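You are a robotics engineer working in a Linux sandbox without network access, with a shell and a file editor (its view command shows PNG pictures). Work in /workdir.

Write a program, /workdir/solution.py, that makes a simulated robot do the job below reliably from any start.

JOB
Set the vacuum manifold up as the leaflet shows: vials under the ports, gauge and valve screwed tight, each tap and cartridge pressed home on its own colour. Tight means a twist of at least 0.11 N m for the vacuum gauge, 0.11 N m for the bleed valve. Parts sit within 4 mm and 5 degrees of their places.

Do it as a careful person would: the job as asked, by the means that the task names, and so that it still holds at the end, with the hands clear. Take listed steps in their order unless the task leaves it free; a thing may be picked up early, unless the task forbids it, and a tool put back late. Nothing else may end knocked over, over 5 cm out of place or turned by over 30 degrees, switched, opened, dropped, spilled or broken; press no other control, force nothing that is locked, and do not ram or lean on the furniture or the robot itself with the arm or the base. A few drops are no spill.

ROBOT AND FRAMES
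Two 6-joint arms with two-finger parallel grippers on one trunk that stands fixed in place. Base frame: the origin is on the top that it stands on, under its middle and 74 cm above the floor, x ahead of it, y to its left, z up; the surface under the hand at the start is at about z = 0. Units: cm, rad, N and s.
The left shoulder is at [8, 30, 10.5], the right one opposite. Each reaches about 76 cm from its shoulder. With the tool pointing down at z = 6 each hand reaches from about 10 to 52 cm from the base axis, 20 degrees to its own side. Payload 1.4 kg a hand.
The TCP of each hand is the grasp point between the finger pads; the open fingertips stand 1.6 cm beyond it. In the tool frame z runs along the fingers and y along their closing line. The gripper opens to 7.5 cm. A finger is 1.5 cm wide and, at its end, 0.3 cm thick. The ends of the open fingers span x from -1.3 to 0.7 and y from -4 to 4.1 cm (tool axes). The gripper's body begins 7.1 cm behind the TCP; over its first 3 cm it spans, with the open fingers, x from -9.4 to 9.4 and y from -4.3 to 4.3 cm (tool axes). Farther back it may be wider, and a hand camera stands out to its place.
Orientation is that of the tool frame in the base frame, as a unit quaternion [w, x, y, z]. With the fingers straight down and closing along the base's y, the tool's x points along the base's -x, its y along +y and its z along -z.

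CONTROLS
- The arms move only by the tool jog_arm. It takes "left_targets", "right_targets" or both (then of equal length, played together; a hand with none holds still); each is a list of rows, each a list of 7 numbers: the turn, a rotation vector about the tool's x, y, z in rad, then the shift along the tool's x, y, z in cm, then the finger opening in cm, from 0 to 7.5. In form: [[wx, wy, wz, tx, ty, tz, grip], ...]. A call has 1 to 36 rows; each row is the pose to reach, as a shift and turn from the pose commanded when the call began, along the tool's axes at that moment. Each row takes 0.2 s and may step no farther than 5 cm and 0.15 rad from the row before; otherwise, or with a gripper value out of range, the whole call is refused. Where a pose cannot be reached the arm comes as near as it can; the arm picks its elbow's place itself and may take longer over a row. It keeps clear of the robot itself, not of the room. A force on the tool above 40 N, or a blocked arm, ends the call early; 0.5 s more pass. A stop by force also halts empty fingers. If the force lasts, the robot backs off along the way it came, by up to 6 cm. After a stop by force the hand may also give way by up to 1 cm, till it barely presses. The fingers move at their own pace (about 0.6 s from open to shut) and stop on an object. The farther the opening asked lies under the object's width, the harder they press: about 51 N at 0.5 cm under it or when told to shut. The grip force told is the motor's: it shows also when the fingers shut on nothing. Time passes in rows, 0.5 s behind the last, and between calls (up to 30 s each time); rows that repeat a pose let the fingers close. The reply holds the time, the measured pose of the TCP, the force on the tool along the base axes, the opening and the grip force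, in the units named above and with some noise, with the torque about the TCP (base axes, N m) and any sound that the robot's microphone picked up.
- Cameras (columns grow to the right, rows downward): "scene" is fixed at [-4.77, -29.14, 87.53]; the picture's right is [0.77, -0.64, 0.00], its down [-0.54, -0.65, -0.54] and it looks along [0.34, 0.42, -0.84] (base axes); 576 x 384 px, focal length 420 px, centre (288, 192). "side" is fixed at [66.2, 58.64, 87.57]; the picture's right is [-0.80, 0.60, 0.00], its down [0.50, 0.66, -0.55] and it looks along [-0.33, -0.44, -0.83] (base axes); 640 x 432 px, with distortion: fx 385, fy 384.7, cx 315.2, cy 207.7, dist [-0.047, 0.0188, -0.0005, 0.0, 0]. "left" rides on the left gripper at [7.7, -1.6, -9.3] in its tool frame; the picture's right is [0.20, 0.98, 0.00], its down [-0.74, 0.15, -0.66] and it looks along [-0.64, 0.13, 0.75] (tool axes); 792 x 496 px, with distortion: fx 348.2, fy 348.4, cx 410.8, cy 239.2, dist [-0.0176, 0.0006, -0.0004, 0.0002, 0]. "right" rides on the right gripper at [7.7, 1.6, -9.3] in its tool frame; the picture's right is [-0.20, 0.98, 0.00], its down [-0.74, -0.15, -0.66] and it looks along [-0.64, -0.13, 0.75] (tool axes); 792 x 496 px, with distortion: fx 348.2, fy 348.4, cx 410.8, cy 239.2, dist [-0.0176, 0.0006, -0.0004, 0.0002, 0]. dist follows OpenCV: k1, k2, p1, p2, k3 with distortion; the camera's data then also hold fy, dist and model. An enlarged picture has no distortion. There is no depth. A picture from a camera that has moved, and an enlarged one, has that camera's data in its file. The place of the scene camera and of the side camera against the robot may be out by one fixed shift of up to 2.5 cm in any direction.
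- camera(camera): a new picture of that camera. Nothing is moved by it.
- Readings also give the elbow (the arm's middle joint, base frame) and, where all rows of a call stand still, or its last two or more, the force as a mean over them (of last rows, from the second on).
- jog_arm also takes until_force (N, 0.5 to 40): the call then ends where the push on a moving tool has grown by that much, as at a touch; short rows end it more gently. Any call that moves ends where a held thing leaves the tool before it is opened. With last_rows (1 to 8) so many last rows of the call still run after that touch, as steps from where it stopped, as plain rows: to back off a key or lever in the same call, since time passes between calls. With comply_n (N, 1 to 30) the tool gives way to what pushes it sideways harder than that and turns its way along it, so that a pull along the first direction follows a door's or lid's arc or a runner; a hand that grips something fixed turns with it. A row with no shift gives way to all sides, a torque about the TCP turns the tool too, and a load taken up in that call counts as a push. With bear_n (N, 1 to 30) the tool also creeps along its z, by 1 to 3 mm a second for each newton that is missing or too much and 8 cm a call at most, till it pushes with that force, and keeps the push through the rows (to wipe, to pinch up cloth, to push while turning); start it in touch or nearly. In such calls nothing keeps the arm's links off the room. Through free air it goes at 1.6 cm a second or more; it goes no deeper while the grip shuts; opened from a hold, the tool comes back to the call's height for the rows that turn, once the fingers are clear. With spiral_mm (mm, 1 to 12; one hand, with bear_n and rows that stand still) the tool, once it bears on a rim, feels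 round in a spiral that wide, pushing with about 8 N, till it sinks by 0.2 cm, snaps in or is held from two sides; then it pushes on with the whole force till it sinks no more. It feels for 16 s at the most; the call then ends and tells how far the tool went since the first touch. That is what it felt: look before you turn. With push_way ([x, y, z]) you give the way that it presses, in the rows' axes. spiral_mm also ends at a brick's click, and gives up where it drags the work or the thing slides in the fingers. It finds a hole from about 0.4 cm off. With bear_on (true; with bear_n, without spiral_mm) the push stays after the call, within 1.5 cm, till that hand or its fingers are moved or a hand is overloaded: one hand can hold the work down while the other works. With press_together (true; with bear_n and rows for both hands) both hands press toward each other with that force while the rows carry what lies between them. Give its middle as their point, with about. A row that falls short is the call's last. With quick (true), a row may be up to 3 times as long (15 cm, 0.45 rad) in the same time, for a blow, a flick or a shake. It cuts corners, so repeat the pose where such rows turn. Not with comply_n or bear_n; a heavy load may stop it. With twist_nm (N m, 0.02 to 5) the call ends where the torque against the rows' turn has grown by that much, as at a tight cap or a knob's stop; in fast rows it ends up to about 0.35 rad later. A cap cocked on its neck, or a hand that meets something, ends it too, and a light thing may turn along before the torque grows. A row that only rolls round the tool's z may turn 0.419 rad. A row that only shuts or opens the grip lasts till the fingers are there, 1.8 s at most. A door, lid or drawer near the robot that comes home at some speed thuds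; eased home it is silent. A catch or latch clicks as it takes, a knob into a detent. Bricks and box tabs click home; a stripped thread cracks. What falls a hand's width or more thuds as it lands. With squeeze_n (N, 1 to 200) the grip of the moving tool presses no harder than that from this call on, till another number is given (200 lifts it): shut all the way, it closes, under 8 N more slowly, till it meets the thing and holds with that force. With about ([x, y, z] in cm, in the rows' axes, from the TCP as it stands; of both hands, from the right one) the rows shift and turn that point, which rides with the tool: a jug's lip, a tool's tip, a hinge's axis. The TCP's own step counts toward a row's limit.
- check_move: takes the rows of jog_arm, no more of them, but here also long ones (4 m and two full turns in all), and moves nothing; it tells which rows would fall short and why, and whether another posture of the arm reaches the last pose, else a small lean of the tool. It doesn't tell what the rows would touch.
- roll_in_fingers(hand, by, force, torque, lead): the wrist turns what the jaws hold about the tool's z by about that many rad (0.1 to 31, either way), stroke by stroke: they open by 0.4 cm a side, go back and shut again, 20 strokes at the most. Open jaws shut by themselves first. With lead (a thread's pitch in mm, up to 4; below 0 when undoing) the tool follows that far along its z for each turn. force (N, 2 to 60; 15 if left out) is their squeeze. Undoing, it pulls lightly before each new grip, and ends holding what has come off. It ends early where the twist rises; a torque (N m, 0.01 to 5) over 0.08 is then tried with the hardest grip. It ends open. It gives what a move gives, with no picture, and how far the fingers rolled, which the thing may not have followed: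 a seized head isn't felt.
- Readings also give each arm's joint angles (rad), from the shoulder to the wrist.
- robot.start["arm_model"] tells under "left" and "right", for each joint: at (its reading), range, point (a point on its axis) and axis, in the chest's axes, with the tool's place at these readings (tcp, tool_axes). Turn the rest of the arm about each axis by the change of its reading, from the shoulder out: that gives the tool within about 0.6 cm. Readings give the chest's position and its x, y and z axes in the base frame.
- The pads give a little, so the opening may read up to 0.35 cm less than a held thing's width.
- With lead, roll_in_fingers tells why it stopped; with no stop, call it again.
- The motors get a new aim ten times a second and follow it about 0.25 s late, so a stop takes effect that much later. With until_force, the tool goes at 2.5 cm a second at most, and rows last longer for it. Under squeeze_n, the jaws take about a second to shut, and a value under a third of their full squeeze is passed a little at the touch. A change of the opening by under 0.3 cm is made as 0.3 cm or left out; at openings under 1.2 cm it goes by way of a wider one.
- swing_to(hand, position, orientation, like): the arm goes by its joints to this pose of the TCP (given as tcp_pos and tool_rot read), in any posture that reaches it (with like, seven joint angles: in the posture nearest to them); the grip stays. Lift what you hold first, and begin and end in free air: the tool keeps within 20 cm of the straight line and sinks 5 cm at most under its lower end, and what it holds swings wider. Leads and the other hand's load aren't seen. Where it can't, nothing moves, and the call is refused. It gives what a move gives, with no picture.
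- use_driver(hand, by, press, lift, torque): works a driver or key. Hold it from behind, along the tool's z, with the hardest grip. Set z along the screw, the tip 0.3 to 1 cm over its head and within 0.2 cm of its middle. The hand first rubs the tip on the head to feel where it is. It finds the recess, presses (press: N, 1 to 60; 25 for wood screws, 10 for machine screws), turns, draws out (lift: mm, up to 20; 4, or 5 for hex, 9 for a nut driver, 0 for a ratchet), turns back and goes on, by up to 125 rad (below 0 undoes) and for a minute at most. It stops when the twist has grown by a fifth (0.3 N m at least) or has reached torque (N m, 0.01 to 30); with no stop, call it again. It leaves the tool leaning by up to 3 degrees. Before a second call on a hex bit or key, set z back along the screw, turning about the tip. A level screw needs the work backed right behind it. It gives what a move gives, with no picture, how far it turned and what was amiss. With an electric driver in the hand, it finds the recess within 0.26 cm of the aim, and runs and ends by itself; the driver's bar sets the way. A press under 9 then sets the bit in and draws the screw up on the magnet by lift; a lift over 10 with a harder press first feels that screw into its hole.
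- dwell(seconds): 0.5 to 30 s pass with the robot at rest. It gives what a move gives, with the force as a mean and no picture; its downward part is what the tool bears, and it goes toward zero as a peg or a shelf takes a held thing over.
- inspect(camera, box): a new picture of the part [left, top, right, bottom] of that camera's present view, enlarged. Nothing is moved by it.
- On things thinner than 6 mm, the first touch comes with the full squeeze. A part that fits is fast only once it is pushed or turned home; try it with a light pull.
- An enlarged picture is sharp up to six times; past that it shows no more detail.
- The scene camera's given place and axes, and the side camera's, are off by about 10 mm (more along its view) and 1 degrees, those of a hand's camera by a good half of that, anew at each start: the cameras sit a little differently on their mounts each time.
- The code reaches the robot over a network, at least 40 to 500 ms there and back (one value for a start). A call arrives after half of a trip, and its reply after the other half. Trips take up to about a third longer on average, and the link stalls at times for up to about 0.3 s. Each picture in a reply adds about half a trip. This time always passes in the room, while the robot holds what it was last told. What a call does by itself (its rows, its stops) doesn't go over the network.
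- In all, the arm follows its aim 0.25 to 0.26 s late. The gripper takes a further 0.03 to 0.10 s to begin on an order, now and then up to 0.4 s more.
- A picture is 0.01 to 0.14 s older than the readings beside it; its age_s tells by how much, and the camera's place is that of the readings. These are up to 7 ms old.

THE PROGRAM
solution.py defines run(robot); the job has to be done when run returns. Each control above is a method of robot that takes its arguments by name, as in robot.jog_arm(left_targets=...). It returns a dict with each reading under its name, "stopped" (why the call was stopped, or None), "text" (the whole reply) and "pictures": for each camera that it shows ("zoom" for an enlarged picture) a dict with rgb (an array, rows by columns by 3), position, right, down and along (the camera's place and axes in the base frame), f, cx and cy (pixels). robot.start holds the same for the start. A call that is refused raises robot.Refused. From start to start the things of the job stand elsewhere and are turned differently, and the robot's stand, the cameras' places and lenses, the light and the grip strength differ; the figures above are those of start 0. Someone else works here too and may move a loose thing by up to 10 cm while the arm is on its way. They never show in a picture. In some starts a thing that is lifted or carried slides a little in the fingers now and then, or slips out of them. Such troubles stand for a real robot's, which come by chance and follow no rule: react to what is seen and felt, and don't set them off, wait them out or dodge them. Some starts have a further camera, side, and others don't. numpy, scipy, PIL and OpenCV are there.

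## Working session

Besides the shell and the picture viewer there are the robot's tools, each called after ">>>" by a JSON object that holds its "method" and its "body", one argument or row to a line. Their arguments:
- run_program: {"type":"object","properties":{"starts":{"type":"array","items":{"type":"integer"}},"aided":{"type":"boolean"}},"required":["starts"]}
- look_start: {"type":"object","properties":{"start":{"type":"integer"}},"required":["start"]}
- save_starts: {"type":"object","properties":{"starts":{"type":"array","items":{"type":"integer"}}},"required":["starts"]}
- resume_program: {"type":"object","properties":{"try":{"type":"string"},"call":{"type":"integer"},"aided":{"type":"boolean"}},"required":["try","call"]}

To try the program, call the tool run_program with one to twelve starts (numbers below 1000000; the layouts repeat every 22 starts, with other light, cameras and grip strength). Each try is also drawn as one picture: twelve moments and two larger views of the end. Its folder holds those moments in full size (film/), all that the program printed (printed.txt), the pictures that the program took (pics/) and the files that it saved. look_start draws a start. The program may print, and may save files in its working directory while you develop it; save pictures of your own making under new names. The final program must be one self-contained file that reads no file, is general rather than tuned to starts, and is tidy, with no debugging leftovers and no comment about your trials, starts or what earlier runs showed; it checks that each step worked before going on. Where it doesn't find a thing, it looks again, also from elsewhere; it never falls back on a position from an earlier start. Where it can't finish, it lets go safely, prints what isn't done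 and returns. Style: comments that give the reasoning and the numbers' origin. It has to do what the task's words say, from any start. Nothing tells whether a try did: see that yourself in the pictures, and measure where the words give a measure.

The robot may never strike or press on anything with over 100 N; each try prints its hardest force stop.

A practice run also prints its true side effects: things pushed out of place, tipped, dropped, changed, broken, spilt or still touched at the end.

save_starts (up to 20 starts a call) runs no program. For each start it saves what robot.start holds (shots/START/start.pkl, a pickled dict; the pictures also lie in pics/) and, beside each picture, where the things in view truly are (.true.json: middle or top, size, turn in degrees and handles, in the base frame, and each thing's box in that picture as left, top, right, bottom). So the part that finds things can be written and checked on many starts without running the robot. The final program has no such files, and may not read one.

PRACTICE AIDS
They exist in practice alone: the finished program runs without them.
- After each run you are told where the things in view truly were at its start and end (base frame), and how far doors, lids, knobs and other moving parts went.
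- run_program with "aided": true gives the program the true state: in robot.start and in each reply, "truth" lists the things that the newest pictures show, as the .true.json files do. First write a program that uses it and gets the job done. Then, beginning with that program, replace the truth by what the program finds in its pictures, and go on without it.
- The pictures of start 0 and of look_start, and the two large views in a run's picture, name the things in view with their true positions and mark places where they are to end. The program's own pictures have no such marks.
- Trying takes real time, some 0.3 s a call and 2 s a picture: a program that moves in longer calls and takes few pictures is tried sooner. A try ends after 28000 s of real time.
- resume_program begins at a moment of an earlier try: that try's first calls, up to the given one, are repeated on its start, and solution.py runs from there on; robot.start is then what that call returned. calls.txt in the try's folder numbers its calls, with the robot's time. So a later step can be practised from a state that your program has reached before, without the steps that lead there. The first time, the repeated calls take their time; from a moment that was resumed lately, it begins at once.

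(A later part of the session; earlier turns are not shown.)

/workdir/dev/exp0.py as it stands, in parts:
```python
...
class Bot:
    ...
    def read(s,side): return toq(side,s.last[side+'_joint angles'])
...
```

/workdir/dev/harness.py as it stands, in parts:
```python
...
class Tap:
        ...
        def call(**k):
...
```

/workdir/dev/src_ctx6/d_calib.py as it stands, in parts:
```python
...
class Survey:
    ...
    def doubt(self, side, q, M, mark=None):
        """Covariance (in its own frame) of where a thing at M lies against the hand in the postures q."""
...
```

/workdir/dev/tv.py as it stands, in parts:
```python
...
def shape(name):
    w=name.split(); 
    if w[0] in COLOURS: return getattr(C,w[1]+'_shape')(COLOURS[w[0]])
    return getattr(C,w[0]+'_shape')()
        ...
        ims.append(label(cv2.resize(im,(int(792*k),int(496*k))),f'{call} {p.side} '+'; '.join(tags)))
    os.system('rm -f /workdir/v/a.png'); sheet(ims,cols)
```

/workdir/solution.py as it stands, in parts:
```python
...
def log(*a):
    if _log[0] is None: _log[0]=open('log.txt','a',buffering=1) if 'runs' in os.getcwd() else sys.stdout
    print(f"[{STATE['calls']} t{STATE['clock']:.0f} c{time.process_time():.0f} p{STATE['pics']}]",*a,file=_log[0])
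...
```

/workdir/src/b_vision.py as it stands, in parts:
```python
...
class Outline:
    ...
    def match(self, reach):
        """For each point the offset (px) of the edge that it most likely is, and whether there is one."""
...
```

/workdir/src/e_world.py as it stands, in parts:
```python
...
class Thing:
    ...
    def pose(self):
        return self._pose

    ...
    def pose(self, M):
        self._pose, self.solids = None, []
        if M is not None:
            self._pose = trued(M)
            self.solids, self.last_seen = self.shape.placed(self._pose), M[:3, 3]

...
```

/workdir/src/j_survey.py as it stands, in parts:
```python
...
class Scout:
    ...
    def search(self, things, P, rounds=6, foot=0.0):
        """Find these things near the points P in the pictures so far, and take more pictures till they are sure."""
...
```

View /workdir/v/a.png

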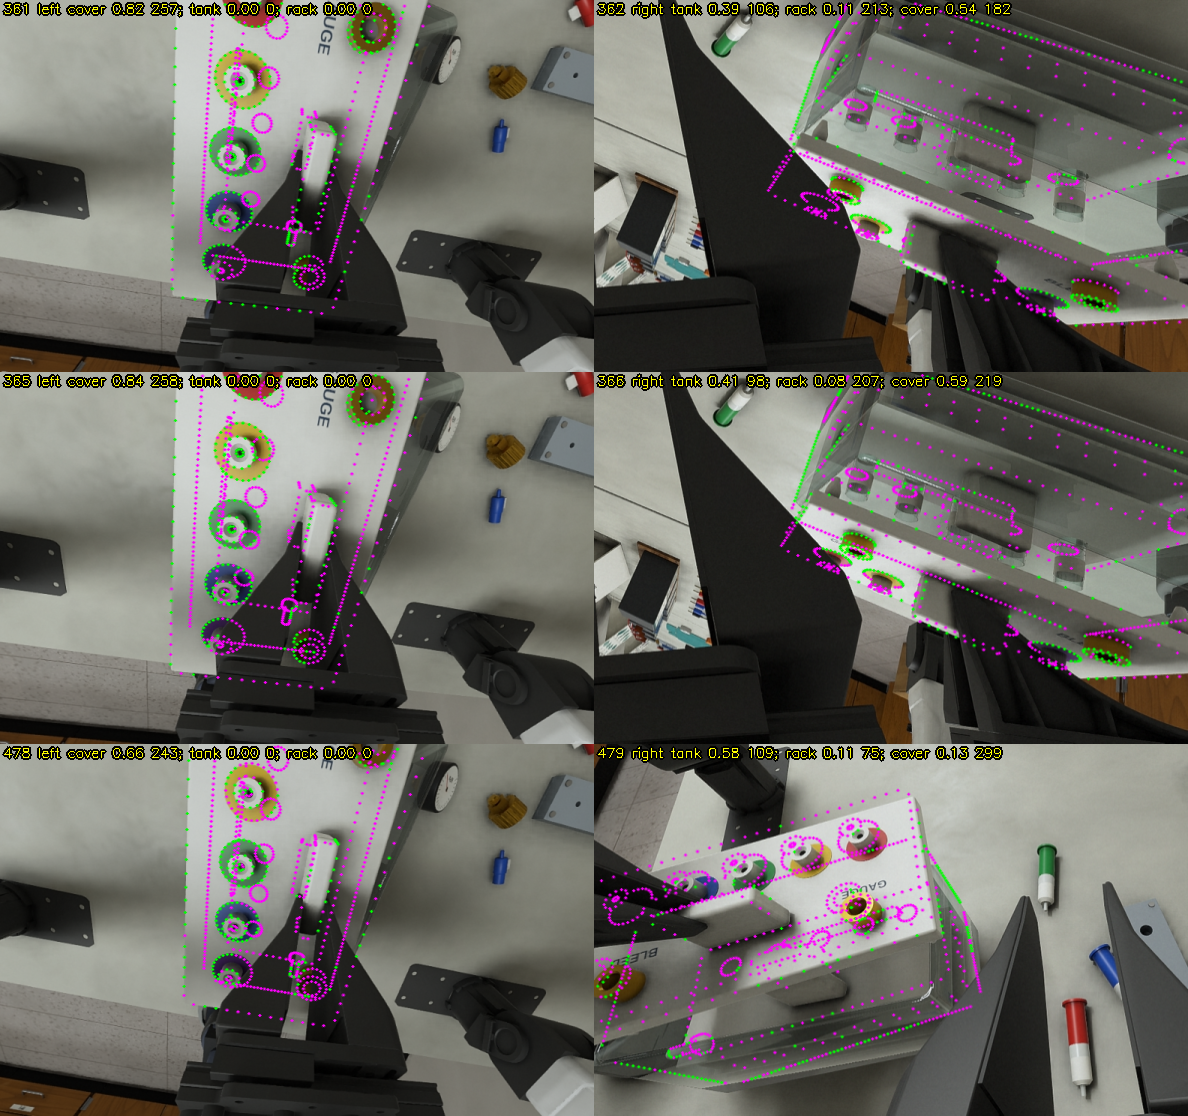

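```bash
cd /workdir; cat src/c_shapes.py
```

```text
from b_vision import *  #dev


# ======================================================================================
# The things of the kit. Sizes are measured in calibrated hand pictures, to about 0.03 cm.
# Each frame has z = 0 at the thing's foot and z up as it is to stand in the end.
# ======================================================================================

def span(half, middle=0.0):
    return middle - half, middle + half


def turned_edges(eye, profile, looks, step):
    """The outline of a turned part. profile: (radius, z) from foot to top; looks: one for each stretch."""
    rows, profile = [], np.array(profile, float)
    normals = unit(np.diff(profile, axis=0)[:, ::-1] * [1, -1])
    for k, look in enumerate(looks):
        (r0, z0), (r1, z1) = profile[k:k + 2]
        if z1 - z0 > 0.25:
            rows.append(flanks(eye, z0, z1, r0, r1, max(3, round((z1 - z0) / step)), look))
        if k and normals[k - 1, 0] * normals[k, 1] - normals[k - 1, 1] * normals[k, 0] > 0.2:
            # A rim is an outline where one of its two faces is turned to the eye and the other is not.
            rim = circle(0, 0, z0, r0, max(12, round(2 * PI * r0 / step)), look)
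            faces = [rim[:, 6:9] * n[0] + EZ * n[1] for n in normals[k - 1:k + 1]]
            a, b = ((f * unit(eye - rim[:, :3])).sum(1) for f in faces)
            rim[:, 6:9] = unit(faces[0] + faces[1])
            rows.append(rim[a * b < 0])
    return np.vstack(rows)


def turned(profile, looks, marks=(), extra=(), step=0.2, faint=1.0):
    """A round part. marks: (z, radius, look above it) of lines painted round it."""
    solids = [cone(z0, z1, r0, r1) for (r0, z0), (r1, z1) in zip(profile, profile[1:]) if z1 > z0]
    rings = [circle(0, 0, z, r, 24, look) for z, r, look in marks]
    for ring in rings:
        ring[:, 6:9] = -EZ
    return Shape(solids, [*rings, *extra], lambda eye: turned_edges(eye, profile, looks, step), faint)


def box_outline(eye, x, y, z, n, look=ANY):
    """Those edges of a box where a face that is turned to the eye meets one that is not."""
    rows, ends = [], np.array([x, y, z], float)
    for k in range(3):
        i, j = (k + 1) % 3, (k + 2) % 3
        for s, t in ((0, 0), (0, 1), (1, 0), (1, 1)):
            if ((eye[i] > ends[i, s]) == s) != ((eye[j] > ends[j, t]) == t):
                a, out = np.zeros((2, 3)), np.zeros(3)
                a[:, k], a[:, i], a[:, j], out[[i, j]] = ends[k] + [0.08, -0.08], ends[i, s], ends[j, t], [s - .5, t - .5]
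                rows.append(line(*a, n, out, look))
    return np.vstack([NO_EDGES, *rows])


def tap_shape(colour):
    """The lever points along x."""
    body = turned([(0, 0), (0.17, 0), (0.19, 0.78), (0.55, 0.78), (0.6, 0.86), (0.6, 2.42), (0.54, 2.42), (0.54, 3.58),
                   (0, 3.58)], [colour] * 8, step=0.15)
    lever = (0.55, 1.28), span(0.18), (1.07, 2.2)
    return Shape(body.solids + [box(*lever)], [], lambda eye: np.vstack([body.curved(eye), box_outline(eye, *lever, 6)]))


def cartridge_shape(colour):
    profile = [(0, 0), (0.18, 0), (0.21, 0.75), (0.455, 0.75), (0.8, 1.07), (0.8, 3.79), (0.8, 7.22), (1.045, 7.22),
               (1.045, 7.4), (0, 7.4)]
    return turned(profile, [ANY] * 5 + [colour] * 4, [(3.79, 0.8, colour)])


def vial_shape():
    """Glass, with a white band under its mouth."""
    dim = DARK + 0.2 * GLASS
    return turned([(0, 0), (0.6, 0), (0.8, 0.27), (0.8, 5.4), (0.8, 6.63), (0.8, 7.5), (0, 7.5)],
                  [dim, dim, dim, ANY, dim, dim], [(5.4, 0.8, -dim), (6.63, 0.8, dim)], step=0.15, faint=0.6)


def valve_shape():
    return turned([(0, 0), (0.42, 0), (0.42, 0.6), (0.78, 0.6), (0.78, 1.5), (1.32, 1.5), (1.32, 3.17), (0, 3.17)],
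                  [BRASS] * 7, extra=[circle(0, 0, 3.17, 0.27, 12, DARK)])


def gauge_shape():
    profile = [(0, 0), (0.425, 0), (0.425, 0.6), (0.8, 0.6), (0.8, 1.5), (1.6, 1.5), (2.085, 1.67), (2.085, 3.15),
               (1.96, 3.3), (0, 3.3)]
    return turned(profile, [BRASS] * 4 + [DARK] * 5, extra=[circle(0, 0, 3.3, 1.87, 40, LIGHT)], step=0.25)


def handle(x, y, z):
    """The flat grip of the rack or the cover: its solid and its edges."""
    posts = [line([a, b, z[0] + 0.3], [a, b, z[1] - 0.3], 4, unit([a, b - np.mean(y), 0])) for a in x for b in y]
    return box(x, y, z), np.vstack([rectangle(x, y, z[1], 8, 2), *posts])


PORTS = [np.array([3.8 * k, -2.42]) for k in range(-2, 3)]     # in the cover, and the holes under them in the rack
SCREWED_IN = 0.44       # of a thread of 0.6 cm, when it is tight
BOSSES = {"gauge": np.array([-7.2, 3.18]), "valve": np.array([7.2, 3.18])}
COVER_UNDER, COVER_TOP, PORT_TOP, BOSS_TOP = 2.0, 3.2, 4.05, 4.1
RACK_FLOOR, VIAL_SEAT, RACK_TOP = 0.25, 0.43, 4.6


def cover_shape():
    x, y = span(11.22), span(5.72)
    grip, edges = handle(span(2.48), span(0.55, 1.8), (COVER_TOP, 6.15))
    solids = [box(x, y, (COVER_UNDER, COVER_TOP)), grip]
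    edges = [edges, rectangle(x, y, COVER_TOP, 26, 13), rectangle(x, y, COVER_UNDER, 16, 8)]
    for port, colour in zip(PORTS, COLOURS.values()):
        solids.append(cone(COVER_TOP, PORT_TOP, 0.7, x=port[0], y=port[1]))
        edges += [circle(*port, COVER_TOP, 1.36, 28, colour), circle(*port, PORT_TOP, 0.17, 8, DARK),
                  circle(*port, PORT_TOP, 0.71, 12, LIGHT)]
    for boss in BOSSES.values():
        solids.append(cone(COVER_TOP, BOSS_TOP, 1, x=boss[0], y=boss[1]))
        edges += [circle(*boss, BOSS_TOP, 0.99, 20), circle(*boss, COVER_TOP, 0.99, 20, BRASS),
                  circle(*boss, BOSS_TOP, 0.575, 12, DARK)]
    return Shape(solids, edges)


def rack_shape():
    x, y = span(10.36), span(4.87)
    grip, edges = handle(span(2.02), span(0.55, 1.28), (RACK_TOP, 8.77))
    edges = [edges, rectangle(x, y, RACK_TOP, 26, 13), rectangle(x, y, 1.25, 12, 6, LIGHT),
             rectangle(x, y, RACK_FLOOR, 12, 6, LIGHT)] + [circle(*hole, RACK_TOP, 0.82, 20, DARK) for hole in PORTS]
    return Shape([box(x, y, (z - 0.2, z)) for z in (RACK_TOP, 1.25, RACK_FLOOR)] + [grip], edges)


TANK_HALF, TANK_TOP, TANK_WALL, TANK_FLOOR = (11.22, 5.72), 10.0, 0.7, 0.7


def tank_shape(glass=True):
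    """The hose barb points along x and the label is on the side toward -y. These two alone tell its ends apart."""
    a, b = TANK_HALF
    to_barb = frame(EX, EZ, [a, 2.5, 2.9])
    barb = [(0, 0), (0.78, 0), (0.78, 0.5), (0.4, 0.5), (0.4, 2.6), (0, 2.6)]

    def outline(eye):
        # Of the glass only the outline is sure: within it all is a little darker and greener.
        rows, look = [], DARK + 0.3 * GLASS
        for k, (half, other) in enumerate(((a, b), (b, a))):
            for s in (-1, 1):
                out, along = s * np.eye(3)[k], np.eye(3)[1 - k] * (other - 1)
                for z, up in ((TANK_TOP - 0.1, 1), (0.05, -1)):
                    if (eye @ out > half) != ((eye[2] - z) * up > 0):
                        middle = out * (half - 0.05) + z * EZ
                        rows.append(line(middle - along, middle + along, 60 if k else 30, out + up * EZ, look))
        for s, t in ((1, 1), (1, -1), (-1, 1), (-1, -1)):
            sides = flanks(eye, 0.7, TANK_TOP - 0.7, 0.6, 0.6, 24, look, s * (a - 0.6), t * (b - 0.6))
            rows.append(sides[(sides[:, 6] * s > 0) & (sides[:, 7] * t > 0)])
        hose = turned_edges(apply(inv(to_barb), eye), barb, [ANY] * 5, 0.25)
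        return np.vstack(rows * glass + [moved_edges(to_barb, hose)])

    label = moved_edges(frame(-EY, EX, [0, -b, 1.97]), rectangle(span(5.52), span(0.72), 0, 24, 5, corner=0.1))
    walls = [box(span(TANK_WALL / 2, s * (a - TANK_WALL / 2)), span(b), (0, TANK_TOP)) for s in (-1, 1)]
    walls += [box(span(a), span(TANK_WALL / 2, s * (b - TANK_WALL / 2)), (0, TANK_TOP)) for s in (-1, 1)]
    return Shape(walls + [cone(0, 2.6, 0.78).moved(to_barb)], [label], outline, faint=0.35, clear=True)


def leaflet_shape():
    """A card of 42 x 30 cm on a stand. It faces along -x and leans back by 30 degrees."""
    card = turn(EY, 0.52) @ frame(-EX, -EY)
    solids = [box(span(21.2), (0, 30.4), (-0.5, 0)).moved(card), box((6, 20), span(21.2), (0, 9))]
    return Shape(solids, [moved_edges(card, rectangle(span(21.18), (0.2, 30.4), 0, 40, 30, LIGHT))], clear=True)


# The grey holder blocks are screwed to the bench: x, y, half length, height, holes' pitch, radius and number.
HOLDERS = [(0, 0, 11.01, 3.0, 4.2, 0.805, 5), (9, 0, 11.01, 3.0, 4.2, 0.765, 5),
           (-9, 0, 11.01, 1.5, 4.2, 0.165, 5), (6.5, 27.02, 7.01, 1.5, 8.0, 0.5, 2)]
HOLDER_HOLES = np.array([[x, y + pitch * (k - (n - 1) / 2), height, r]
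                         for x, y, _, height, pitch, r, n in HOLDERS for k in range(n)])


def holders_shape():
    solids, edges = [], [circle(*hole, 20 if hole[3] > 0.4 else 8, DARK) for hole in HOLDER_HOLES]
    for x, y, half, height, *_ in HOLDERS:
        solids.append(box(span(2.01, x), span(half, y), (0, height)))
        edges += [rectangle(span(2.01, x), span(half, y), height, 4, 14),
                  rectangle(span(2.01, x), span(half, y), 0, 3, 8, DARK)]
    return Shape(solids, edges)


def walls_shape():
    """The bench stands in a corner of the room. In the holders' frame, as they are screwed to the bench."""
    return Shape([box((-70, 60), (-45, -35.3), (0, 120)), box((34, 50), (-45, 120), (0, 120))])


def unseen_shape():
    """Till all is found, the hands keep off all that may be there: the tank is 10 cm high, the leaflet 26."""
    return Shape([box((12, 90), (-90, 90), (0, 12)), box((53, 90), (-90, 90), (0, 28))])


# The hand, in the tool's frame. Its tips touch the bench 1.27 cm beyond the TCP that is read.
TIP = 1.27


def fingers_shape(opening):
    """The fingers' outline as the hand's own camera sees it when they are open."""
    edges = []
    for s in (-1, 1):
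        pad = np.array([[-0.54, 0, 1.07], [-1.31, -0.02, 0.12], [-2.46, 0.04, -1.13], [-3.66, 0.12, -2.53],
                        [-4.86, 0.23, -3.63]])
        back = np.array([[0.74, 0.24, 0.97], [0.74, 0.47, -0.33], [0.74, 0.69, -1.53], [0.74, 1.665, -3.83],
                         [0.74, 2.42, -5.63]])
        end = np.array([[0.44, 0, TIP], [-0.16, 0, TIP], [0.64, 0.08, TIP], [0.64, 0.2, TIP]])
        pad, back, end = ((P + [0, opening / 2, 0]) * [1, s, 1] for P in (pad, back, end))
        edges += [line(a, b, 7, -s * EY, DARK) for a, b in zip(pad, pad[1:])]
        edges += [line(a, b, 7, s * EY, DARK) for a, b in zip(back, back[1:])]
        edges += [line(*end[:2], 5, -s * EY, DARK), line(*end[2:], 6, EZ, DARK)]
    return Shape([], edges)
```

```bash
cd /workdir/runs; for n in 33 34 35 36 37 38 39 40 41 42 43; do echo "== $n"; grep -E "TROUBLE" 014_start$n/log.txt | sed 's/.*TROUBLE //; s/red\|green\|blue\|yellow\|purple/X/; s/vial [0-9]/vial/; s/[0-9.]* cm.*//' | sort | uniq -c | sort -rn | awk '{$1=$1; printf "%s; ", $0} END {print ""}' | cut -c1-600; done
```

```text
== 33
17 the X tap does not sit in its place; 3 the jaws have not shut on the X tap as they should; 2 the jaws do not get round the X tap; 1 no free way for the right arm; 1 no free way for the left arm; 
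== 34
11 the cover was not found; 1 the left arm stopped: stopped in row 29 (left hand): the held thing left the tool; the commanded pose is now the measuX one; 
== 35
40 there is no spot to put the valve down; 4 the jaws have not shut on the rack as they should; 1 the rack is not where it was seen; 
== 36
8 the manifold is not where it was seen; 5 the manifold was not found; 5 the jaws do not get round the vial; 5 the cover does not sit in its place; 3 the vial does not sit in its place; 3 the jaws have not shut on the vial as they should; 2 the vial is not where it was seen; 2 the jaws do not get round the X tap; 1 the left arm stopped: stopped in row 8 (left hand): the force on the tool passed its limit at 41 N (the readings are from after the stop); the commanded pose is now the measuX one; 1 the left arm stopped: stopped in row 6 (left hand): the force on the tool passed its limit at 40 N (
== 37
2 the rack was not found; 1 the left arm stopped: stopped in row 15 (left hand): the held thing left the tool; the commanded pose is now the measuX one; 
== 38
5 the cover does not sit in its place; 3 the jaws do not get round the cover; 1 the vial is not where it was seen; 1 the vial does not sit in its place; 1 the vial does not go in; 1 the manifold was not found; 1 the manifold is not where it was seen; 
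== 39
52 there is no spot to put the X tap down; 12 the X tap does not sit in its place; 7 no free way for the left arm; 2 the jaws have not shut on the X tap as they should; 1 the valve is not where it was seen; 1 the left arm stopped: stopped in row 1 (left hand): the held thing left the tool; the commanded pose is now the measuX one; 1 the jaws have not shut on the valve as they should; 
== 40
23 the X tap does not sit in its place; 4 no free way for the right arm; 3 the left arm stopped: short by; 2 the rack does not go in; 2 no free way for the left arm; 1 the right arm stopped: short by; 1 the jaws have not shut on the X tap as they should; 1 the cover is not where it was seen; 
== 41
12 the X tap does not sit in its place; 1 the right arm stopped: stopped in row 4 (right hand): the held thing left the tool; the commanded pose is now the measuX one; 1 the cover does not go in; 
== 42
3 the manifold was not found; 3 the manifold is not where it was seen; 2 the vial is not where it was seen; 2 the cover does not sit in its place; 1 the left arm stopped: short by; 1 the jaws do not get round the cover; 1 the cover does not go in; 
== 43
11 the X tap does not sit in its place; 8 the jaws do not get round the rack; 5 the jaws have not shut on the X tap as they should; 2 the rack does not go in; 1 the left arm stopped: stopped in row 4 (left hand): the held thing left the tool; the commanded pose is now the measuX one; 1 the left arm stopped: stopped in row 2 (left hand): the force on the tool passed its limit at 40 N (the readings are from after the stop); the commanded pose is now the measuX one; 1 the left arm stopped: short by; 1 the jaws do not get round the X tap; 1 the X tap does not go in; 
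```

```bash
cd /workdir/runs; awk '/SET valve/{f=1} f' 014_start41/log.txt | head -75 | sed 's/  */ /g; s/ c[0-9]* p[0-9]*\]/]/; s/ grip \[.*cam \[[^]]*\]//' | cut -c1-200 | grep -v paint
```

```text
[643 t1511] SET valve
[645 t1517] PLAN red tap 4.1
[650 t1537] take red tap right slant 56 width 1.12 open 2.9 askew 0 score 0.85 84 moved [-0.03 -0.11 0.01] at [ 46.04 -24.81 0.56]
[652 t1542] close on [ 0.06 -0. 0.07] [ 0.06 -0. 0.07] spare 0.9
[653 t1545] opening 1.06 want 1.12
[655 t1547] in hand 0.83 29 [-0.1 -0.2 -0.4 0.11 -0.02 0. ] opening 1.06
[658 t1564] post left 356 71 worth 0.84 far 29 up 0.25
[660 t1564] measure [(0.76, 25, 0), (0.77, 86, 0), (0.48, 253, 1), (0.69, 64, 1)] 
 offset [ 0.02 -0.13 2.18] tilt [1.1 0.4] yaw -99.3 doubt [0.04 0.06 0.03]
[663 t1571] peck 0 start [ 0.04 0.04 -0.04] left [-0.39 0.01 0.75] force [-5.8 -0.9 9.3]
[665 t1571] measure [(0.94, 33, 0), (0.74, 68, 2), (0.49, 150, 1), (0.66, 50, 0)] 
 offset [-0.08 0. 0.7 ] tilt [ 1.1 -0. ] yaw -98.3 doubt [0.04 0.05 0.03]
[671 t1582] peck 1 start [0.02 0.06 0.09] left [-0.02 -0.05 0.35] force [-0.6 -1.4 6.9]
[673 t1582] measure [(0.81, 36, 0), (0.71, 68, 0), (0.5, 124, 1), (0.62, 48, 0)] 
 offset [-0.01 -0.03 0.29] tilt [0.9 0.5] yaw -97.9 doubt [0.04 0.05 0.03]
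[674 t1586] press 8 [ 0.09 -0.06 0.16] [-1.9 -0.9 7.3] lean [ 0.5 -0.3 0.1] open 1.06
[675 t1588] press 14 [ 0.16 -0.02 0. ] [-1.4 -0.2 14.6] lean [-0.3 -0.1 0.2] open 1.06
[676 t1589] press 19 [ 0.21 -0.04 -0.24] [-2.7 0.8 17.1] lean [-0.9 0.2 0.2] open 1.06
[677 t1592] eased [-0.04 -0.05 0.33] [-0.6 -1.7 1.2]
[681 t1596] measure [(0.7, 87, 0), (0.86, 73, 0), (0.48, 238, 2), (0.75, 85, 1)] 
 offset [-0.03 0.03 0.22] tilt [ 0. -0.3] yaw -96.4 doubt [0.03 0.04 0.03]
[681 t1596] TROUBLE the red tap does not sit in its place
[685 t1614] take red tap left slant 30 width 1.12 open 2.9 askew 0 score 0.92 84 moved [-0.2 -0.23 -0.02] at [20.4 -8.36 13.67]
[690 t1624] close on [ 0.2 0.14 -0.51] [-0.04 0.06 -0.07] spare 0.9
[691 t1626] opening 1.1 want 1.12
[692 t1632] post right 133 4 worth 0.51 far 35 up 0.47
[694 t1632] measure [(0.96, 47, 1), (0.73, 199, 0), (0.5, 125, 1), (0.97, 30, 1)] 
 offset [-0.06 -0.03 0.28] tilt [1.6 2.2] yaw -112.9 doubt [0.03 0.06 0.03]
[695 t1635] press 8 [ 0.03 -0.1 0.25] [ 0.9 -4.5 12.7] lean [ 0.8 -0.8 -0.1] open 1.1
[696 t1636] press 14 [ 0.05 -0.15 0.13] [ 0.9 -3.2 16.8] lean [ 0.1 -0.4 -0. ] open 1.1
[697 t1638] press 19 [ 0.1 -0.41 -0.19] [-0.2 -1.9 20.6] lean [ 0.7 -0.2 0. ] open 1.1
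[698 t1640] SAID heard: snap
[698 t1640] press 23 [ 0.08 -0.41 -0.41] [ 1.2 -2. 24.3] lean [-0.8 -0.8 -0.1] open 1.1
[699 t1642] press 23 [ 0.08 -0.44 -0.72] [-2.2 1.5 22.2] lean [ 1.3 0. -0.1] open 1.1
[700 t1643] press 23 [ 0.1 -0.36 -0.71] [-1.5 -2.7 25.2] lean [-0.4 1.5 -0. ] open 1.1
[701 t1645] press 23 [ 0.08 -0.36 -0.78] [ 1.2 -2.7 26. ] lean [-2.4 0.6 -0.3] open 1.1
[702 t1647] eased [0.07 0.13 0.09] [-2.6 6.2 0. ]
[706 t1651] measure [(0.98, 83, 1), (0.7, 203, 0), (0.5, 129, 1), (0.89, 73, 1)] 
 offset [-0.04 0.01 0.13] tilt [0.1 1.1] yaw -113.0 doubt [0.03 0.05 0.03]
[706 t1651] SET red tap
[706 t1651] PLAN purple tap 7.4
[708 t1657] take purple tap right slant 90 width 1.12 open 2.9 askew 0 score 0.97 102 moved [0.04 0.08 0.02] at [ 32.05 -56.72 0.56]
[710 t1662] close on [-0.02 0.03 0.01] [-0.02 0.03 0.01] spare 0.9
[711 t1665] opening 0.99 want 1.12
[713 t1667] in hand 0.79 81 [ 0.2 0.9 0.7 0.23 -0.02 0. ] opening 0.99
[713 t1667] stage purple tap 10 cost 6.8 [ 9. -51.48 0.59] slope 0.0
[715 t1676] in hand 0.82 83 [ 0.2 0.7 0.1 0.02 -0. -0.03] opening 0.99
[718 t1684] PLAN purple tap 5.6
[721 t1690] take purple tap right slant 65 width 1.12 open 2.9 askew 0 score 0.95 87 moved [0.18 0.01 0. ] at [ 9. -51.48 0.59]
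[726 t1699] close on [0.04 0.14 0.05] [0.03 0.15 0.06] spare 0.9
[727 t1701] opening 1.06 want 1.12
[729 t1703] in hand 1.0 66 [-0. -0.5 0.1 -0.12 -0. -0.09] opening 1.06
[733 t1730] post left 544 120 worth 1.04 far 28 up 0.3
[735 t1730] measure [(0.9, 67, 0), (0.45, 144, 2), (0.53, 173, 1), (0.57, 67, 1)] 
 offset [ 0.12 -0.15 2.45] tilt [-0.4 1.4] yaw 159.6 doubt [0.04 0.04 0.03]
[740 t1740] peck 0 start [-0.05 -0.11 0.09] left [-0.07 -0.11 0.23] force [-1.3 -1.9 6.8]
[742 t1740] measure [(0.85, 47, 0), (0.44, 151, 0), (0.57, 148, 1), (0.42, 50, 1)] 
 offset [-0.06 -0.13 0.25] tilt [0.7 0.1] yaw 160.3 doubt [0.05 0.06 0.02]
[743 t1743] press 8 [ 0.04 -0.37 0.12] [-2.8 -0.9 7.2] lean [0.2 0. 0.4] open 1.06
[744 t1745] press 14 [ 0.17 -0.51 0.01] [ 2.8 -3.1 14.2] lean [-0.6 0.4 0.5] open 1.06
[745 t1747] press 19 [ 0.23 -0.53 -0.13] [ 2.5 -0.2 18.2] lean [-0.9 -0.1 -0.1] open 1.06
[746 t1749] eased [-0.01 -0.28 0.35] [ 1.2 -1.1 0.3]
[750 t1754] measure [(0.94, 71, 5), (0.53, 115, 1), (0.54, 147, 2), (0.75, 89, 1)] 
 offset [ 0. -0.02 0.27] tilt [ 0.2 -1.3] yaw 160.5 doubt [0.04 0.05 0.02]
[750 t1754] TROUBLE the purple tap does not sit in its place
[753 t1760] take purple tap right slant 30 width 1.12 open 2.9 askew 0 score 0.97 65 moved [ 0.11 -0.21 0.03] at [ 22.54 -23.36 13.5 ]
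[756 t1767] close on [ 0.02 -0.27 0.04] [ 0.09 -0.03 -0.06] spare 0.9
[757 t1769] opening 1.1 want 1.12
[757 t1769] post left stays 507 120 worth 1.28 far 28 up 0.3
[759 t1769] measure [(0.96, 26, 0), (0.58, 113, 0), (0.59, 155, 2), (0.85, 47, 1)] 
```

```bash
cd /workdir/runs; cat 014_start41/printed.txt | tail -5 | cut -c1-300; ls 014_start41/film 014_start41/pics | head -30 | tr '\n' ' '; tail -3 014_start41/calls.txt | cut -c1-200
```

```text
Trying again: the green tap does not sit in its place
Trying again: the green tap does not sit in its place
Trying again: the green tap does not sit in its place
Trying again: the green tap does not sit in its place
Not done: green tap, red cartridge, yellow cartridge, green cartridge, blue cartridge, purple cartridge
014_start41/film: 00_0s.png 01_61s.png 02_115s.png 03_202s.png 04_386s.png 05_598s.png 06_909s.png 07_1125s.png 08_1385s.png 09_1719s.png 10_2113s.png 11_2549s.png  014_start41/pics: 000_left.json 000_left.png 000_right.json 000_right.png 000_scene.json 000_scene.png 000_side.json 000_side.png 007_right.json 007_right.png 012_right.json 012_right.png 015_right.json 015_right.png 017_right.json 1127 2541.9 s jog_arm
1128 2543.7 s jog_arm
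1129 2548.6 s jog_arm
```

```bash
cd /workdir/runs; cat 014_start*/log.txt | grep -o "heard:.*" | sort | uniq -c; for n in 33 39 40 41 43; do echo == $n; grep -A1 -E "heard" 014_start$n/log.txt | grep -vE "^--|SAID heard: snap *$" | sed 's/  */ /g; s/ c[0-9]* p[0-9]*\]/]/' | cut -c1-130; done
```

```text
      4 heard: pop
      1 heard: pop stops so far: 10
      1 heard: pop stops so far: 12
      1 heard: pop stops so far: 3
      1 heard: pop stops so far: 5
      1 heard: pop stops so far: 9
     12 heard: snap
      1 heard: snap stops so far: 1 stopped in row 6 (left hand): the arm was blocked; the commanded pose is now the measured one
      1 heard: snap stops so far: 1, the hardest at 40 N
      1 heard: snap stops so far: 10
      1 heard: snap stops so far: 3
      1 heard: snap stops so far: 4, the hardest at 40 N
      1 heard: snap stops so far: 6 stopped in row 5 (right hand): the arm was blocked; the commanded pose is now the measured one
      1 heard: snap stops so far: 9
      1 heard: thud
== 33
[596 t1500] press 23 [-0.53 0.1 -0.43] [-3.2 -3.4 20.4] lean [0.4 0.2 0.5] open 1.11
[724 t1766] press 23 [-0.29 0.13 -0.24] [ 4.3 -0.8 22.5] lean [ 0.2 -1.6 -0.3] open 1.08
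[784 t1866] SAID heard: pop
[784 t1866] opening 1.09 want 1.12
[790 t1875] press 30 [-0.48 0.09 -0.56] [ 4. -2.3 29. ] lean [ 0.5 -1. -0.1] open 1.09
[814 t1918] SAID heard: pop
[814 t1918] opening 1.11 want 1.12
[820 t1926] press 30 [-0.25 0.05 -0.41] [ 3.2 -1.1 30.4] lean [-0.1 -0.2 -0.2] open 1.11
[951 t2203] SAID heard: pop stops so far: 3
[952 t2206] SAID heard: snap stops so far: 3
[952 t2206] press 30 [-0.2 -0.44 -1.14] [-1.1 1.1 28. ] lean [ 0.3 -0.5 0.2] open 1.08
[973 t2250] SAID heard: pop stops so far: 5
[973 t2250] press 8 [-0.15 0.15 0. ] [-1.3 -4.5 5.5] lean [ 0.5 1.1 -0.3] open 0.94
[976 t2256] SAID heard: snap stops so far: 6 stopped in row 5 (right hand): the arm was blocked; the commanded pose is now the mea
[976 t2256] STOPPED jog_arm stopped in row 5 (right hand): the arm was blocked; the commanded pose is now the measured one
[1007 t2313] SAID heard: pop stops so far: 10
[1007 t2313] eased [-0.4 0.06 0.09] [1.4 0.7 2.5]
[1008 t2315] SAID heard: snap stops so far: 10
[1011 t2318] measure [(0.96, 70, 7), (0.61, 192, 1), (0.44, 54, 0), (0.59, 75, 2)] grip [-0.8 1.8 -0.2 0.14 0.22 -0.03] base [-0. 
== 39
[627 t1327] SAID heard: thud
[630 t1330] measure [(0.08, 76, 0), (0.8, 107, 0), (0.49, 228, 0), (0.04, 53, 0)] grip [0. 0. 0. 0. 0. 0.] base [-0. 0. -0.3 0.05 
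[726 t1505] press 23 [ 0.39 -0.08 -0.33] [-1.2 2.1 20.6] lean [ 1.7 -0.7 -0.3] open 1.09
== 40
[936 t1683] SAID head pan, tilt: [0.187, 0.937] heard: snap
[936 t1683] press 23 [-0.2 0.28 -0.72] [ 2.2 0.8 24.3] lean [ 0.2 -0.3 0. ] open 1.09
[1174 t2079] SAID head pan, tilt: [0.187, 0.937] heard: pop
[1174 t2079] eased [-0.23 0.03 0.03] [-3.6 4.8 -0.5]
[1175 t2080] SAID head pan, tilt: [0.187, 0.937] heard: snap
[1178 t2082] measure [(1.0, 63, 1), (0.56, 103, 0), (0.7, 88, 1), (1.0, 57, 0)] grip [ 0.1 0.1 0.1 0.06 -0.1 0. ] base [-0.1 0. 0.
[1194 t2112] SAID head pan, tilt: [0.187, 0.937] heard: pop
[1194 t2112] press 30 [-0.41 0.39 -1.31] [ 5.2 2.5 29.4] lean [ 0.7 -0.5 -0.2] open 1.25
[1215 t2153] SAID head pan, tilt: [0.187, 0.937] heard: snap stops so far: 1 stopped in row 6 (left hand): the arm was blocked; th
[1215 t2153] STOPPED jog_arm stopped in row 6 (left hand): the arm was blocked; the commanded pose is now the measured one
[1403 t2457] SAID head pan, tilt: [0.187, 0.937] heard: pop stops so far: 9
[1403 t2457] eased [0.03 0.37 0.16] [ 0.3 -1. -0.9]
[1417 t2477] SAID head pan, tilt: [0.187, 0.937] heard: snap stops so far: 9
[1417 t2477] opening 1.11 want 1.12
[1452 t2526] SAID head pan, tilt: [0.187, 0.937] heard: pop stops so far: 12
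[1452 t2526] eased [-0.22 0.24 0.13] [ 1.8 2.4 -0.5]
== 41
[698 t1640] press 23 [ 0.08 -0.41 -0.41] [ 1.2 -2. 24.3] lean [-0.8 -0.8 -0.1] open 1.1
[763 t1777] press 23 [ 0.42 -0. -0.37] [ 3.4 -1. 22.2] lean [ 0.8 -1.5 0.1] open 1.1
[830 t1932] press 23 [ 0.39 0.17 -0.35] [ 3.7 -0.7 22.5] lean [ 0.3 -0.8 0.1] open 1.1
[939 t2169] press 23 [ 0.25 0.13 -0.15] [ 3.3 0.4 21.1] lean [-0.5 -1.3 0. ] open 1.1
[1074 t2438] press 23 [ 0.42 0.13 -0.49] [-0.3 5.3 23.4] lean [ 1.3 -0.1 0.1] open 1.1
== 43
[846 t1792] SAID heard: snap stops so far: 1, the hardest at 40 N
[846 t1792] press 23 [ 0.31 -0.28 -0.36] [ 1.9 1.7 25.2] lean [ 0.4 -0.6 0.4] open 1.08
[1058 t2207] SAID heard: snap stops so far: 4, the hardest at 40 N
[1058 t2207] press 23 [ 0.26 -0.46 -0.9 ] [ 1. 3.2 25.4] lean [ 0.9 -0.8 0.4] open 1.12
```

```bash
cd /workdir/runs; for n in 33 39 40 41 43; do echo == $n; awk '/SET gauge/{f=1} f' 014_start$n/log.txt | python3 -c "
import sys,re
out=[];cur=None;eased=False
for l in sys.stdin:
    m=re.search(r'take (\w+ tap) (\w+) slant (\d+)',l)
    if m: who=m[1].split()[0]+m[2][0].upper()+m[3]
    m=re.search(r'press (\d+) \[.*?\] \[(.*?)\]',l)
    if m:
        cur=(cur or [])+[round(float(m[2].split()[2]))]
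    if 'heard: snap' in l: cur=(cur or [])+['SNAP']
    if 'eased' in l: eased=True
    m=re.search(r'offset \[(.*?)\]',l)
    if m and eased: out.append(f'{who} {max([c for c in cur if c!=\"SNAP\"])}{\"*\" if \"SNAP\" in cur else \"\"} h{m[1].split()[2]}'); cur=None; eased=False
print(' | '.join(out))
"; done
```

```text
== 33
greenR56 20 h0.25 | greenL30 25* h0.19 | greenL30 29 h0.16 | greenL30 31 h0.18 | greenL20 31 h0.05 | yellowR77 21 h0.33 | yellowL20 25* h0.14 | yellowL30 30 h0.15 | yellowL30 34 h0.16 | yellowL30 32* h0.15 | yellowL30 35* h0.16 | yellowR30 31 h0.26 | yellowL30 31 h0.22 | yellowL10 33 h0.21 | yellowL20 32 h0.15 | yellowR30 28* h0.21 | yellowR48 20* h0.21 | yellowR56 33* h0.08 | blueR65 20 h0.26
== 39
greenL42 19 h0.09 | purpleR48 20 h0.03 | yellowL56 20 h0.26 | yellowL30 24* h0.2 | yellowL30 28 h0.17 | yellowL30 36 h0.16 | yellowL30 33 h0.18 | yellowL42 33 h0.16 | yellowR48 16 h0.16 | yellowR48 6 h0.19 | yellowL42 33 h0.19 | yellowL42 18 h0.18 | yellowR77 8 h0.12
== 40
redL48 20 h0.3 | redR30 25* h0.17 | redL30 29 h0.18 | redL20 32 h0.19 | redR30 32 h0.17 | redL30 34 h0.23 | redL30 34 h0.15 | redL30 33 h0.19 | redR30 33 h0.19 | redL30 34 h0.2 | redL30 32 h0.16 | redL42 33* h0.14 | redR30 33 h0.18 | redL65 32* h0.22 | redL48 32 h0.17 | redR30 30 h0.19 | redL20 32 h0.19 | redR30 33 h0.18 | redR10 32 h0.22 | redL10 33 h0.2 | redR56 16 h0.16 | redL10 31* h0.19 | redL42 33 h0.29
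== 41
redR56 17 h0.22 | redL30 26* h0.13 | purpleR65 18 h0.27 | purpleR30 25* h0.13 | blueR65 12 h0.18 | blueR30 24* h0.13 | blueR30 28 h0.13 | yellowR77 16 h0.19 | yellowR20 24* h0.15 | yellowR30 29 h0.15 | yellowR30 31 h0.14 | yellowL30 32 h0.13 | greenR65 14 h0.33 | greenR30 23* h0.15 | greenR30 28 h0.15 | greenR30 32 h0.19
== 43
blueR48 19 h0.03 | greenR42 20 h0.33 | greenR30 25* h0.16 | greenR30 27 h0.19 | greenL30 33 h0.17 | greenR30 33 h0.18 | greenL30 32 h0.12 | purpleR90 3 h0.34 | purpleR30 25* h0.2 | purpleL30 28 h0.18 | purpleL20 32 h0.18 | purpleL10 33 h0.14 | purpleL30 33 h0.18
```

```bash
cd /workdir/runs; cat > ../dev/lg.sh <<'E'
#!/bin/bash
# lg.sh RUN first last : compact log between two call numbers
python3 - "$@" <<'P'
import sys,re
run,a,b=sys.argv[1],int(sys.argv[2]),int(sys.argv[3]); n=0; full=len(sys.argv)>4
txt=open(f'/workdir/runs/{run}/log.txt').read().replace('\n        offset',' offset')
for l in txt.splitlines():
    m=re.match(r'\[(\d+) ',l)
    if m: n=int(m[1])
    if a<=n<=b and ' paint ' not in l:
        l=re.sub(r' c\d+ p\d+\]',']',l); l=re.sub(r' +',' ',l).replace('[ ','[').replace(' ]',']')
        if not full: l=re.sub(r' grip \[.*cam \[[^]]*\]| doubt.*|; the commanded pose.*','',l)
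        print(l[:240 if full else 170])
P
E
chmod +x ../dev/lg.sh; for n in 34 37 39 41 43; do c=$(grep -m1 "STOPPED.*left the tool" 014_start$n/log.txt | sed 's/\[\([0-9]*\) .*/\1/'); echo "== $n"; ../dev/lg.sh 014_start$n $((c-10)) $c | grep -v TROUBLE | tail -6; done; grep -n "HOLDS" -A8 ../src/g_plan.py | head -24
```

```text
== 34
[263 t550] post left 102 53 worth 0.91 far 26 up 0.99
[264 t550] take cover left slant 0 width 1.1 open 2.3 askew 0 score 0.88 405 moved [0. 0.03 -0.] at [16.84 49.49 4.]
[268 t560] close on [0. 0.02 -0.04] [0. 0.02 -0.04] spare 0.4
[269 t561] opening 1.19 want 1.1
[271 t563] in hand 0.32 173 [0.5 5.2 -1.2 0.42 -0.42 1.48] opening 1.15
[272 t569] STOPPED jog_arm stopped in row 29 (left hand): the held thing left the tool
== 37
[70 t223] take rack left slant 20 width 4.29 open 6.1 askew 0 score 0.68 167 moved [-0.07 -0.07 0.01] at [47.88 54.12 4.]
[75 t230] close on [-0.03 -0.06 -1.08] [0.09 0.02 0.02] spare 0.9
[76 t231] opening 4.37 want 4.29
[78 t233] in hand 0.6 200 [-0.5 -1. 0.3 0.11 0. 0.04] opening 4.37
[79 t238] STOPPED jog_arm stopped in row 15 (left hand): the held thing left the tool
== 39
[558 t1219] stroke 6 slip 0.26 open 2.46 twist [0.03 0.39] friction 0.03 force [-0.9 1. 1.9]
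[561 t1220] measure [(0.84, 69, 2), (0.68, 41, 1), (0.4, 282, 1), (0.71, 28, 1)] offset [0.01 0.03 -0.04] tilt [0.3 -1.7] yaw 146.3
[567 t1232] STOPPED jog_arm stopped in row 1 (left hand): the held thing left the tool
== 41
[613 t1454] stroke 5 slip 0.26 open 2.43 twist [0.03 -0.01 0.01 0.04 0.12 0.42] friction 0.07 force [5.2 2.1 3.8]
[616 t1456] measure [(0.96, 73, 3), (0.84, 55, 2), (0.58, 109, 0), (0.67, 51, 0)] offset [-0.09 0.09 0.02] tilt [0.5 -1.8] yaw 151.5
[622 t1476] STOPPED jog_arm stopped in row 4 (right hand): the held thing left the tool
== 43
[694 t1480] stroke 5 slip 0.26 open 2.32 twist [0.01 0.07 0.02 0.02 0.04 0.23] friction 0.08 force [3.1 -4.6 3.6]
[697 t1482] measure [(0.96, 71, 0), (0.78, 67, 0), (0.5, 135, 1), (0.8, 10, 0)] offset [-0.03 0.04 -0.03] tilt [1.3 0.1] yaw -25.9
[702 t1498] STOPPED jog_arm stopped in row 4 (left hand): the held thing left the tool
127:HOLDS = {"tap": (0.56, [2.8, 3.05, 3.25], [2.9, 1.9], 45), "cartridge": (0.8, [2.8, 3.8, 4.8, 5.8], [], 45),
128-         "vial": (0.8, [4.0, 5.5, 6.8], [6.7, 5.9], 18), "valve": (1.32, [2.35], [2.1, 1.0], 45),
129-         "gauge": (2.085, [2.4], [2.1, 1.0], 45), "rack": (None, [], [7.2, 5.9], 50), "cover": (None, [], [4.5], 50)}
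130-# Where else a part can be taken to get it out of a corner: waists (radius, height), and its length.
131-MAKESHIFTS = {"tap": ([(0.18, 0.05)], 3.58), "cartridge": ([(0.2, 0.05), (0.8, 1.7), (0.8, 6.4)], None),
132-              "vial": ([(0.8, 1.2), (0.8, 2.5)], None), "valve": ([(0.75, 0.75)], 3.17), "gauge": ([(0.75, 0.75)], 3.3)}
133-PAD_END = np.array([[0.74, 1.15], [0.6, TIP], [-0.3, TIP], [-0.54, 1.07], [-1.35, 0.1]])      # x, z
134-
135-
--
157:    radius, sides, tops, _ = HOLDS[kind]
158-    rows = []
159-    for flip in (1, -1):
160-        if radius is None:
161-            half, y = (2.02, 1.28) if kind == "rack" else (2.48, 1.8)
162-            rows += [(flat(0, y, k * PI / 2) @ leaning_grip(slant, flip, h, (0, 0.3)),
163-                      2 * half + 0.25 if k % 2 else 1.1, slant + 1.5 * (k % 2), slant)
164-                     for k in range(4) for slant in np.radians([0, 10, 20, 30, 40]) for h in tops]
165-            continue
--
184:GRIPS = {kind: grips_for(kind) for kind in HOLDS}
185-
186-
187-def present_grip(thing):
```

```bash
cd /workdir/runs; cat > ../dev/pv.py <<'E'
# pv.py RUN:call[:side] ... : sheet of a run's pictures (scene/side from film if call is 'fK')
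import sys,glob,cv2,numpy as np,os
ims=[]; cols=int(os.environ.get('COLS',2)); W=int(os.environ.get('W',600))
for a in sys.argv[1:]:
    run,c=a.split(':')[:2]; run=run if '_' in run else sorted(glob.glob(f'/workdir/runs/*_start{run}'))[-1].split('/')[-1]
    f=sorted(glob.glob(f'/workdir/runs/{run}/film/{int(c[1:]):02d}_*.png') if c[0]=='f' else glob.glob(f'/workdir/runs/{run}/pics/{int(c):03d}_*.png'))
    if not f: print('none',a); continue
    im=cv2.imread(f[0]); im=cv2.resize(im,(W,W*5//8),interpolation=cv2.INTER_AREA); cv2.putText(im,run[4:]+' '+os.path.basename(f[0]),(4,16),0,.5,(0,255,255),1,cv2.LINE_AA); ims.append(im)
while len(ims)%cols: ims.append(np.zeros_like(ims[0]))
os.system('rm -f /workdir/v/a.png'); cv2.imwrite('/workdir/v/a.png',np.vstack([np.hstack(ims[i:i+cols]) for i in range(0,len(ims),cols)]))
E
ls 014_start34/pics | grep png | sed -n 80,92p | tr '\n' ' '; ls 014_start37/pics | grep png | tail -22 | tr '\n' ' '; ls 014_start37/film 014_start34/film | tr '\n' ' '
```

```text
1087_right.png 1089_left.png 1092_left.png 1095_right.png 1098_right.png 112_left.png 117_left.png 118_zoom.png 120_left.png 121_zoom.png 129_left.png 130_zoom.png 133_zoom.png 249_left.png 251_right.png 253_right.png 257_left.png 260_left.png 262_left.png 264_left.png 266_left.png 269_left.png 271_left.png 273_left.png 275_left.png 279_left.png 281_left.png 284_left.png 286_left.png 288_left.png 290_right.png 292_right.png 295_right.png 297_right.png 299_right.png 014_start34/film: 00_0s.png 01_62s.png 02_121s.png 03_251s.png 04_399s.png 05_611s.png 06_949s.png 07_1186s.png 08_1468s.png 09_1816s.png 10_2244s.png 11_2656s.png  014_start37/film: 00_0s.png 01_30s.png 02_59s.png 03_84s.png 04_115s.png 05_156s.png 06_258s.png 07_333s.png 08_424s.png 09_501s.png 10_624s.png 11_743s.png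 
```

```bash
cd /workdir/dev; ls ../runs/014_start34/pics | grep png | sort -n | sed -n 80,92p | tr '\n' ' '; echo; ls ../runs/014_start37/pics | grep png | sort -n | sed -n 30,44p | tr '\n' ' '; python tv.py 014_start34 264,271 2; cp ../v/a.png /tmp/a1.png; python tv.py 014_start37 70,78 2; cp ../v/a.png /tmp/a2.png; W=594 python pv.py 34:f5 37:f6; python -c "
import cv2,numpy as np
ims=[cv2.imread(f) for f in ('/tmp/a1.png','/tmp/a2.png','/workdir/v/a.png')]; w=min(i.shape[1] for i in ims)
cv2.imwrite('/workdir/v/a.png',np.vstack([i[:,:w] for i in ims]))"
```

```text
268_zoom.png 278_zoom.png 279_zoom.png 284_zoom.png 294_zoom.png 296_zoom.png 302_left.png 309_left.png 315_left.png 318_left.png 321_left.png 323_left.png 325_left.png 
078_left.png 080_left.png 082_left.png 086_right.png 088_right.png 091_left.png 099_left.png 106_left.png 108_left.png 112_left.png 114_left.png 117_left.png 119_left.png 121_left.png 124_left.png 
```

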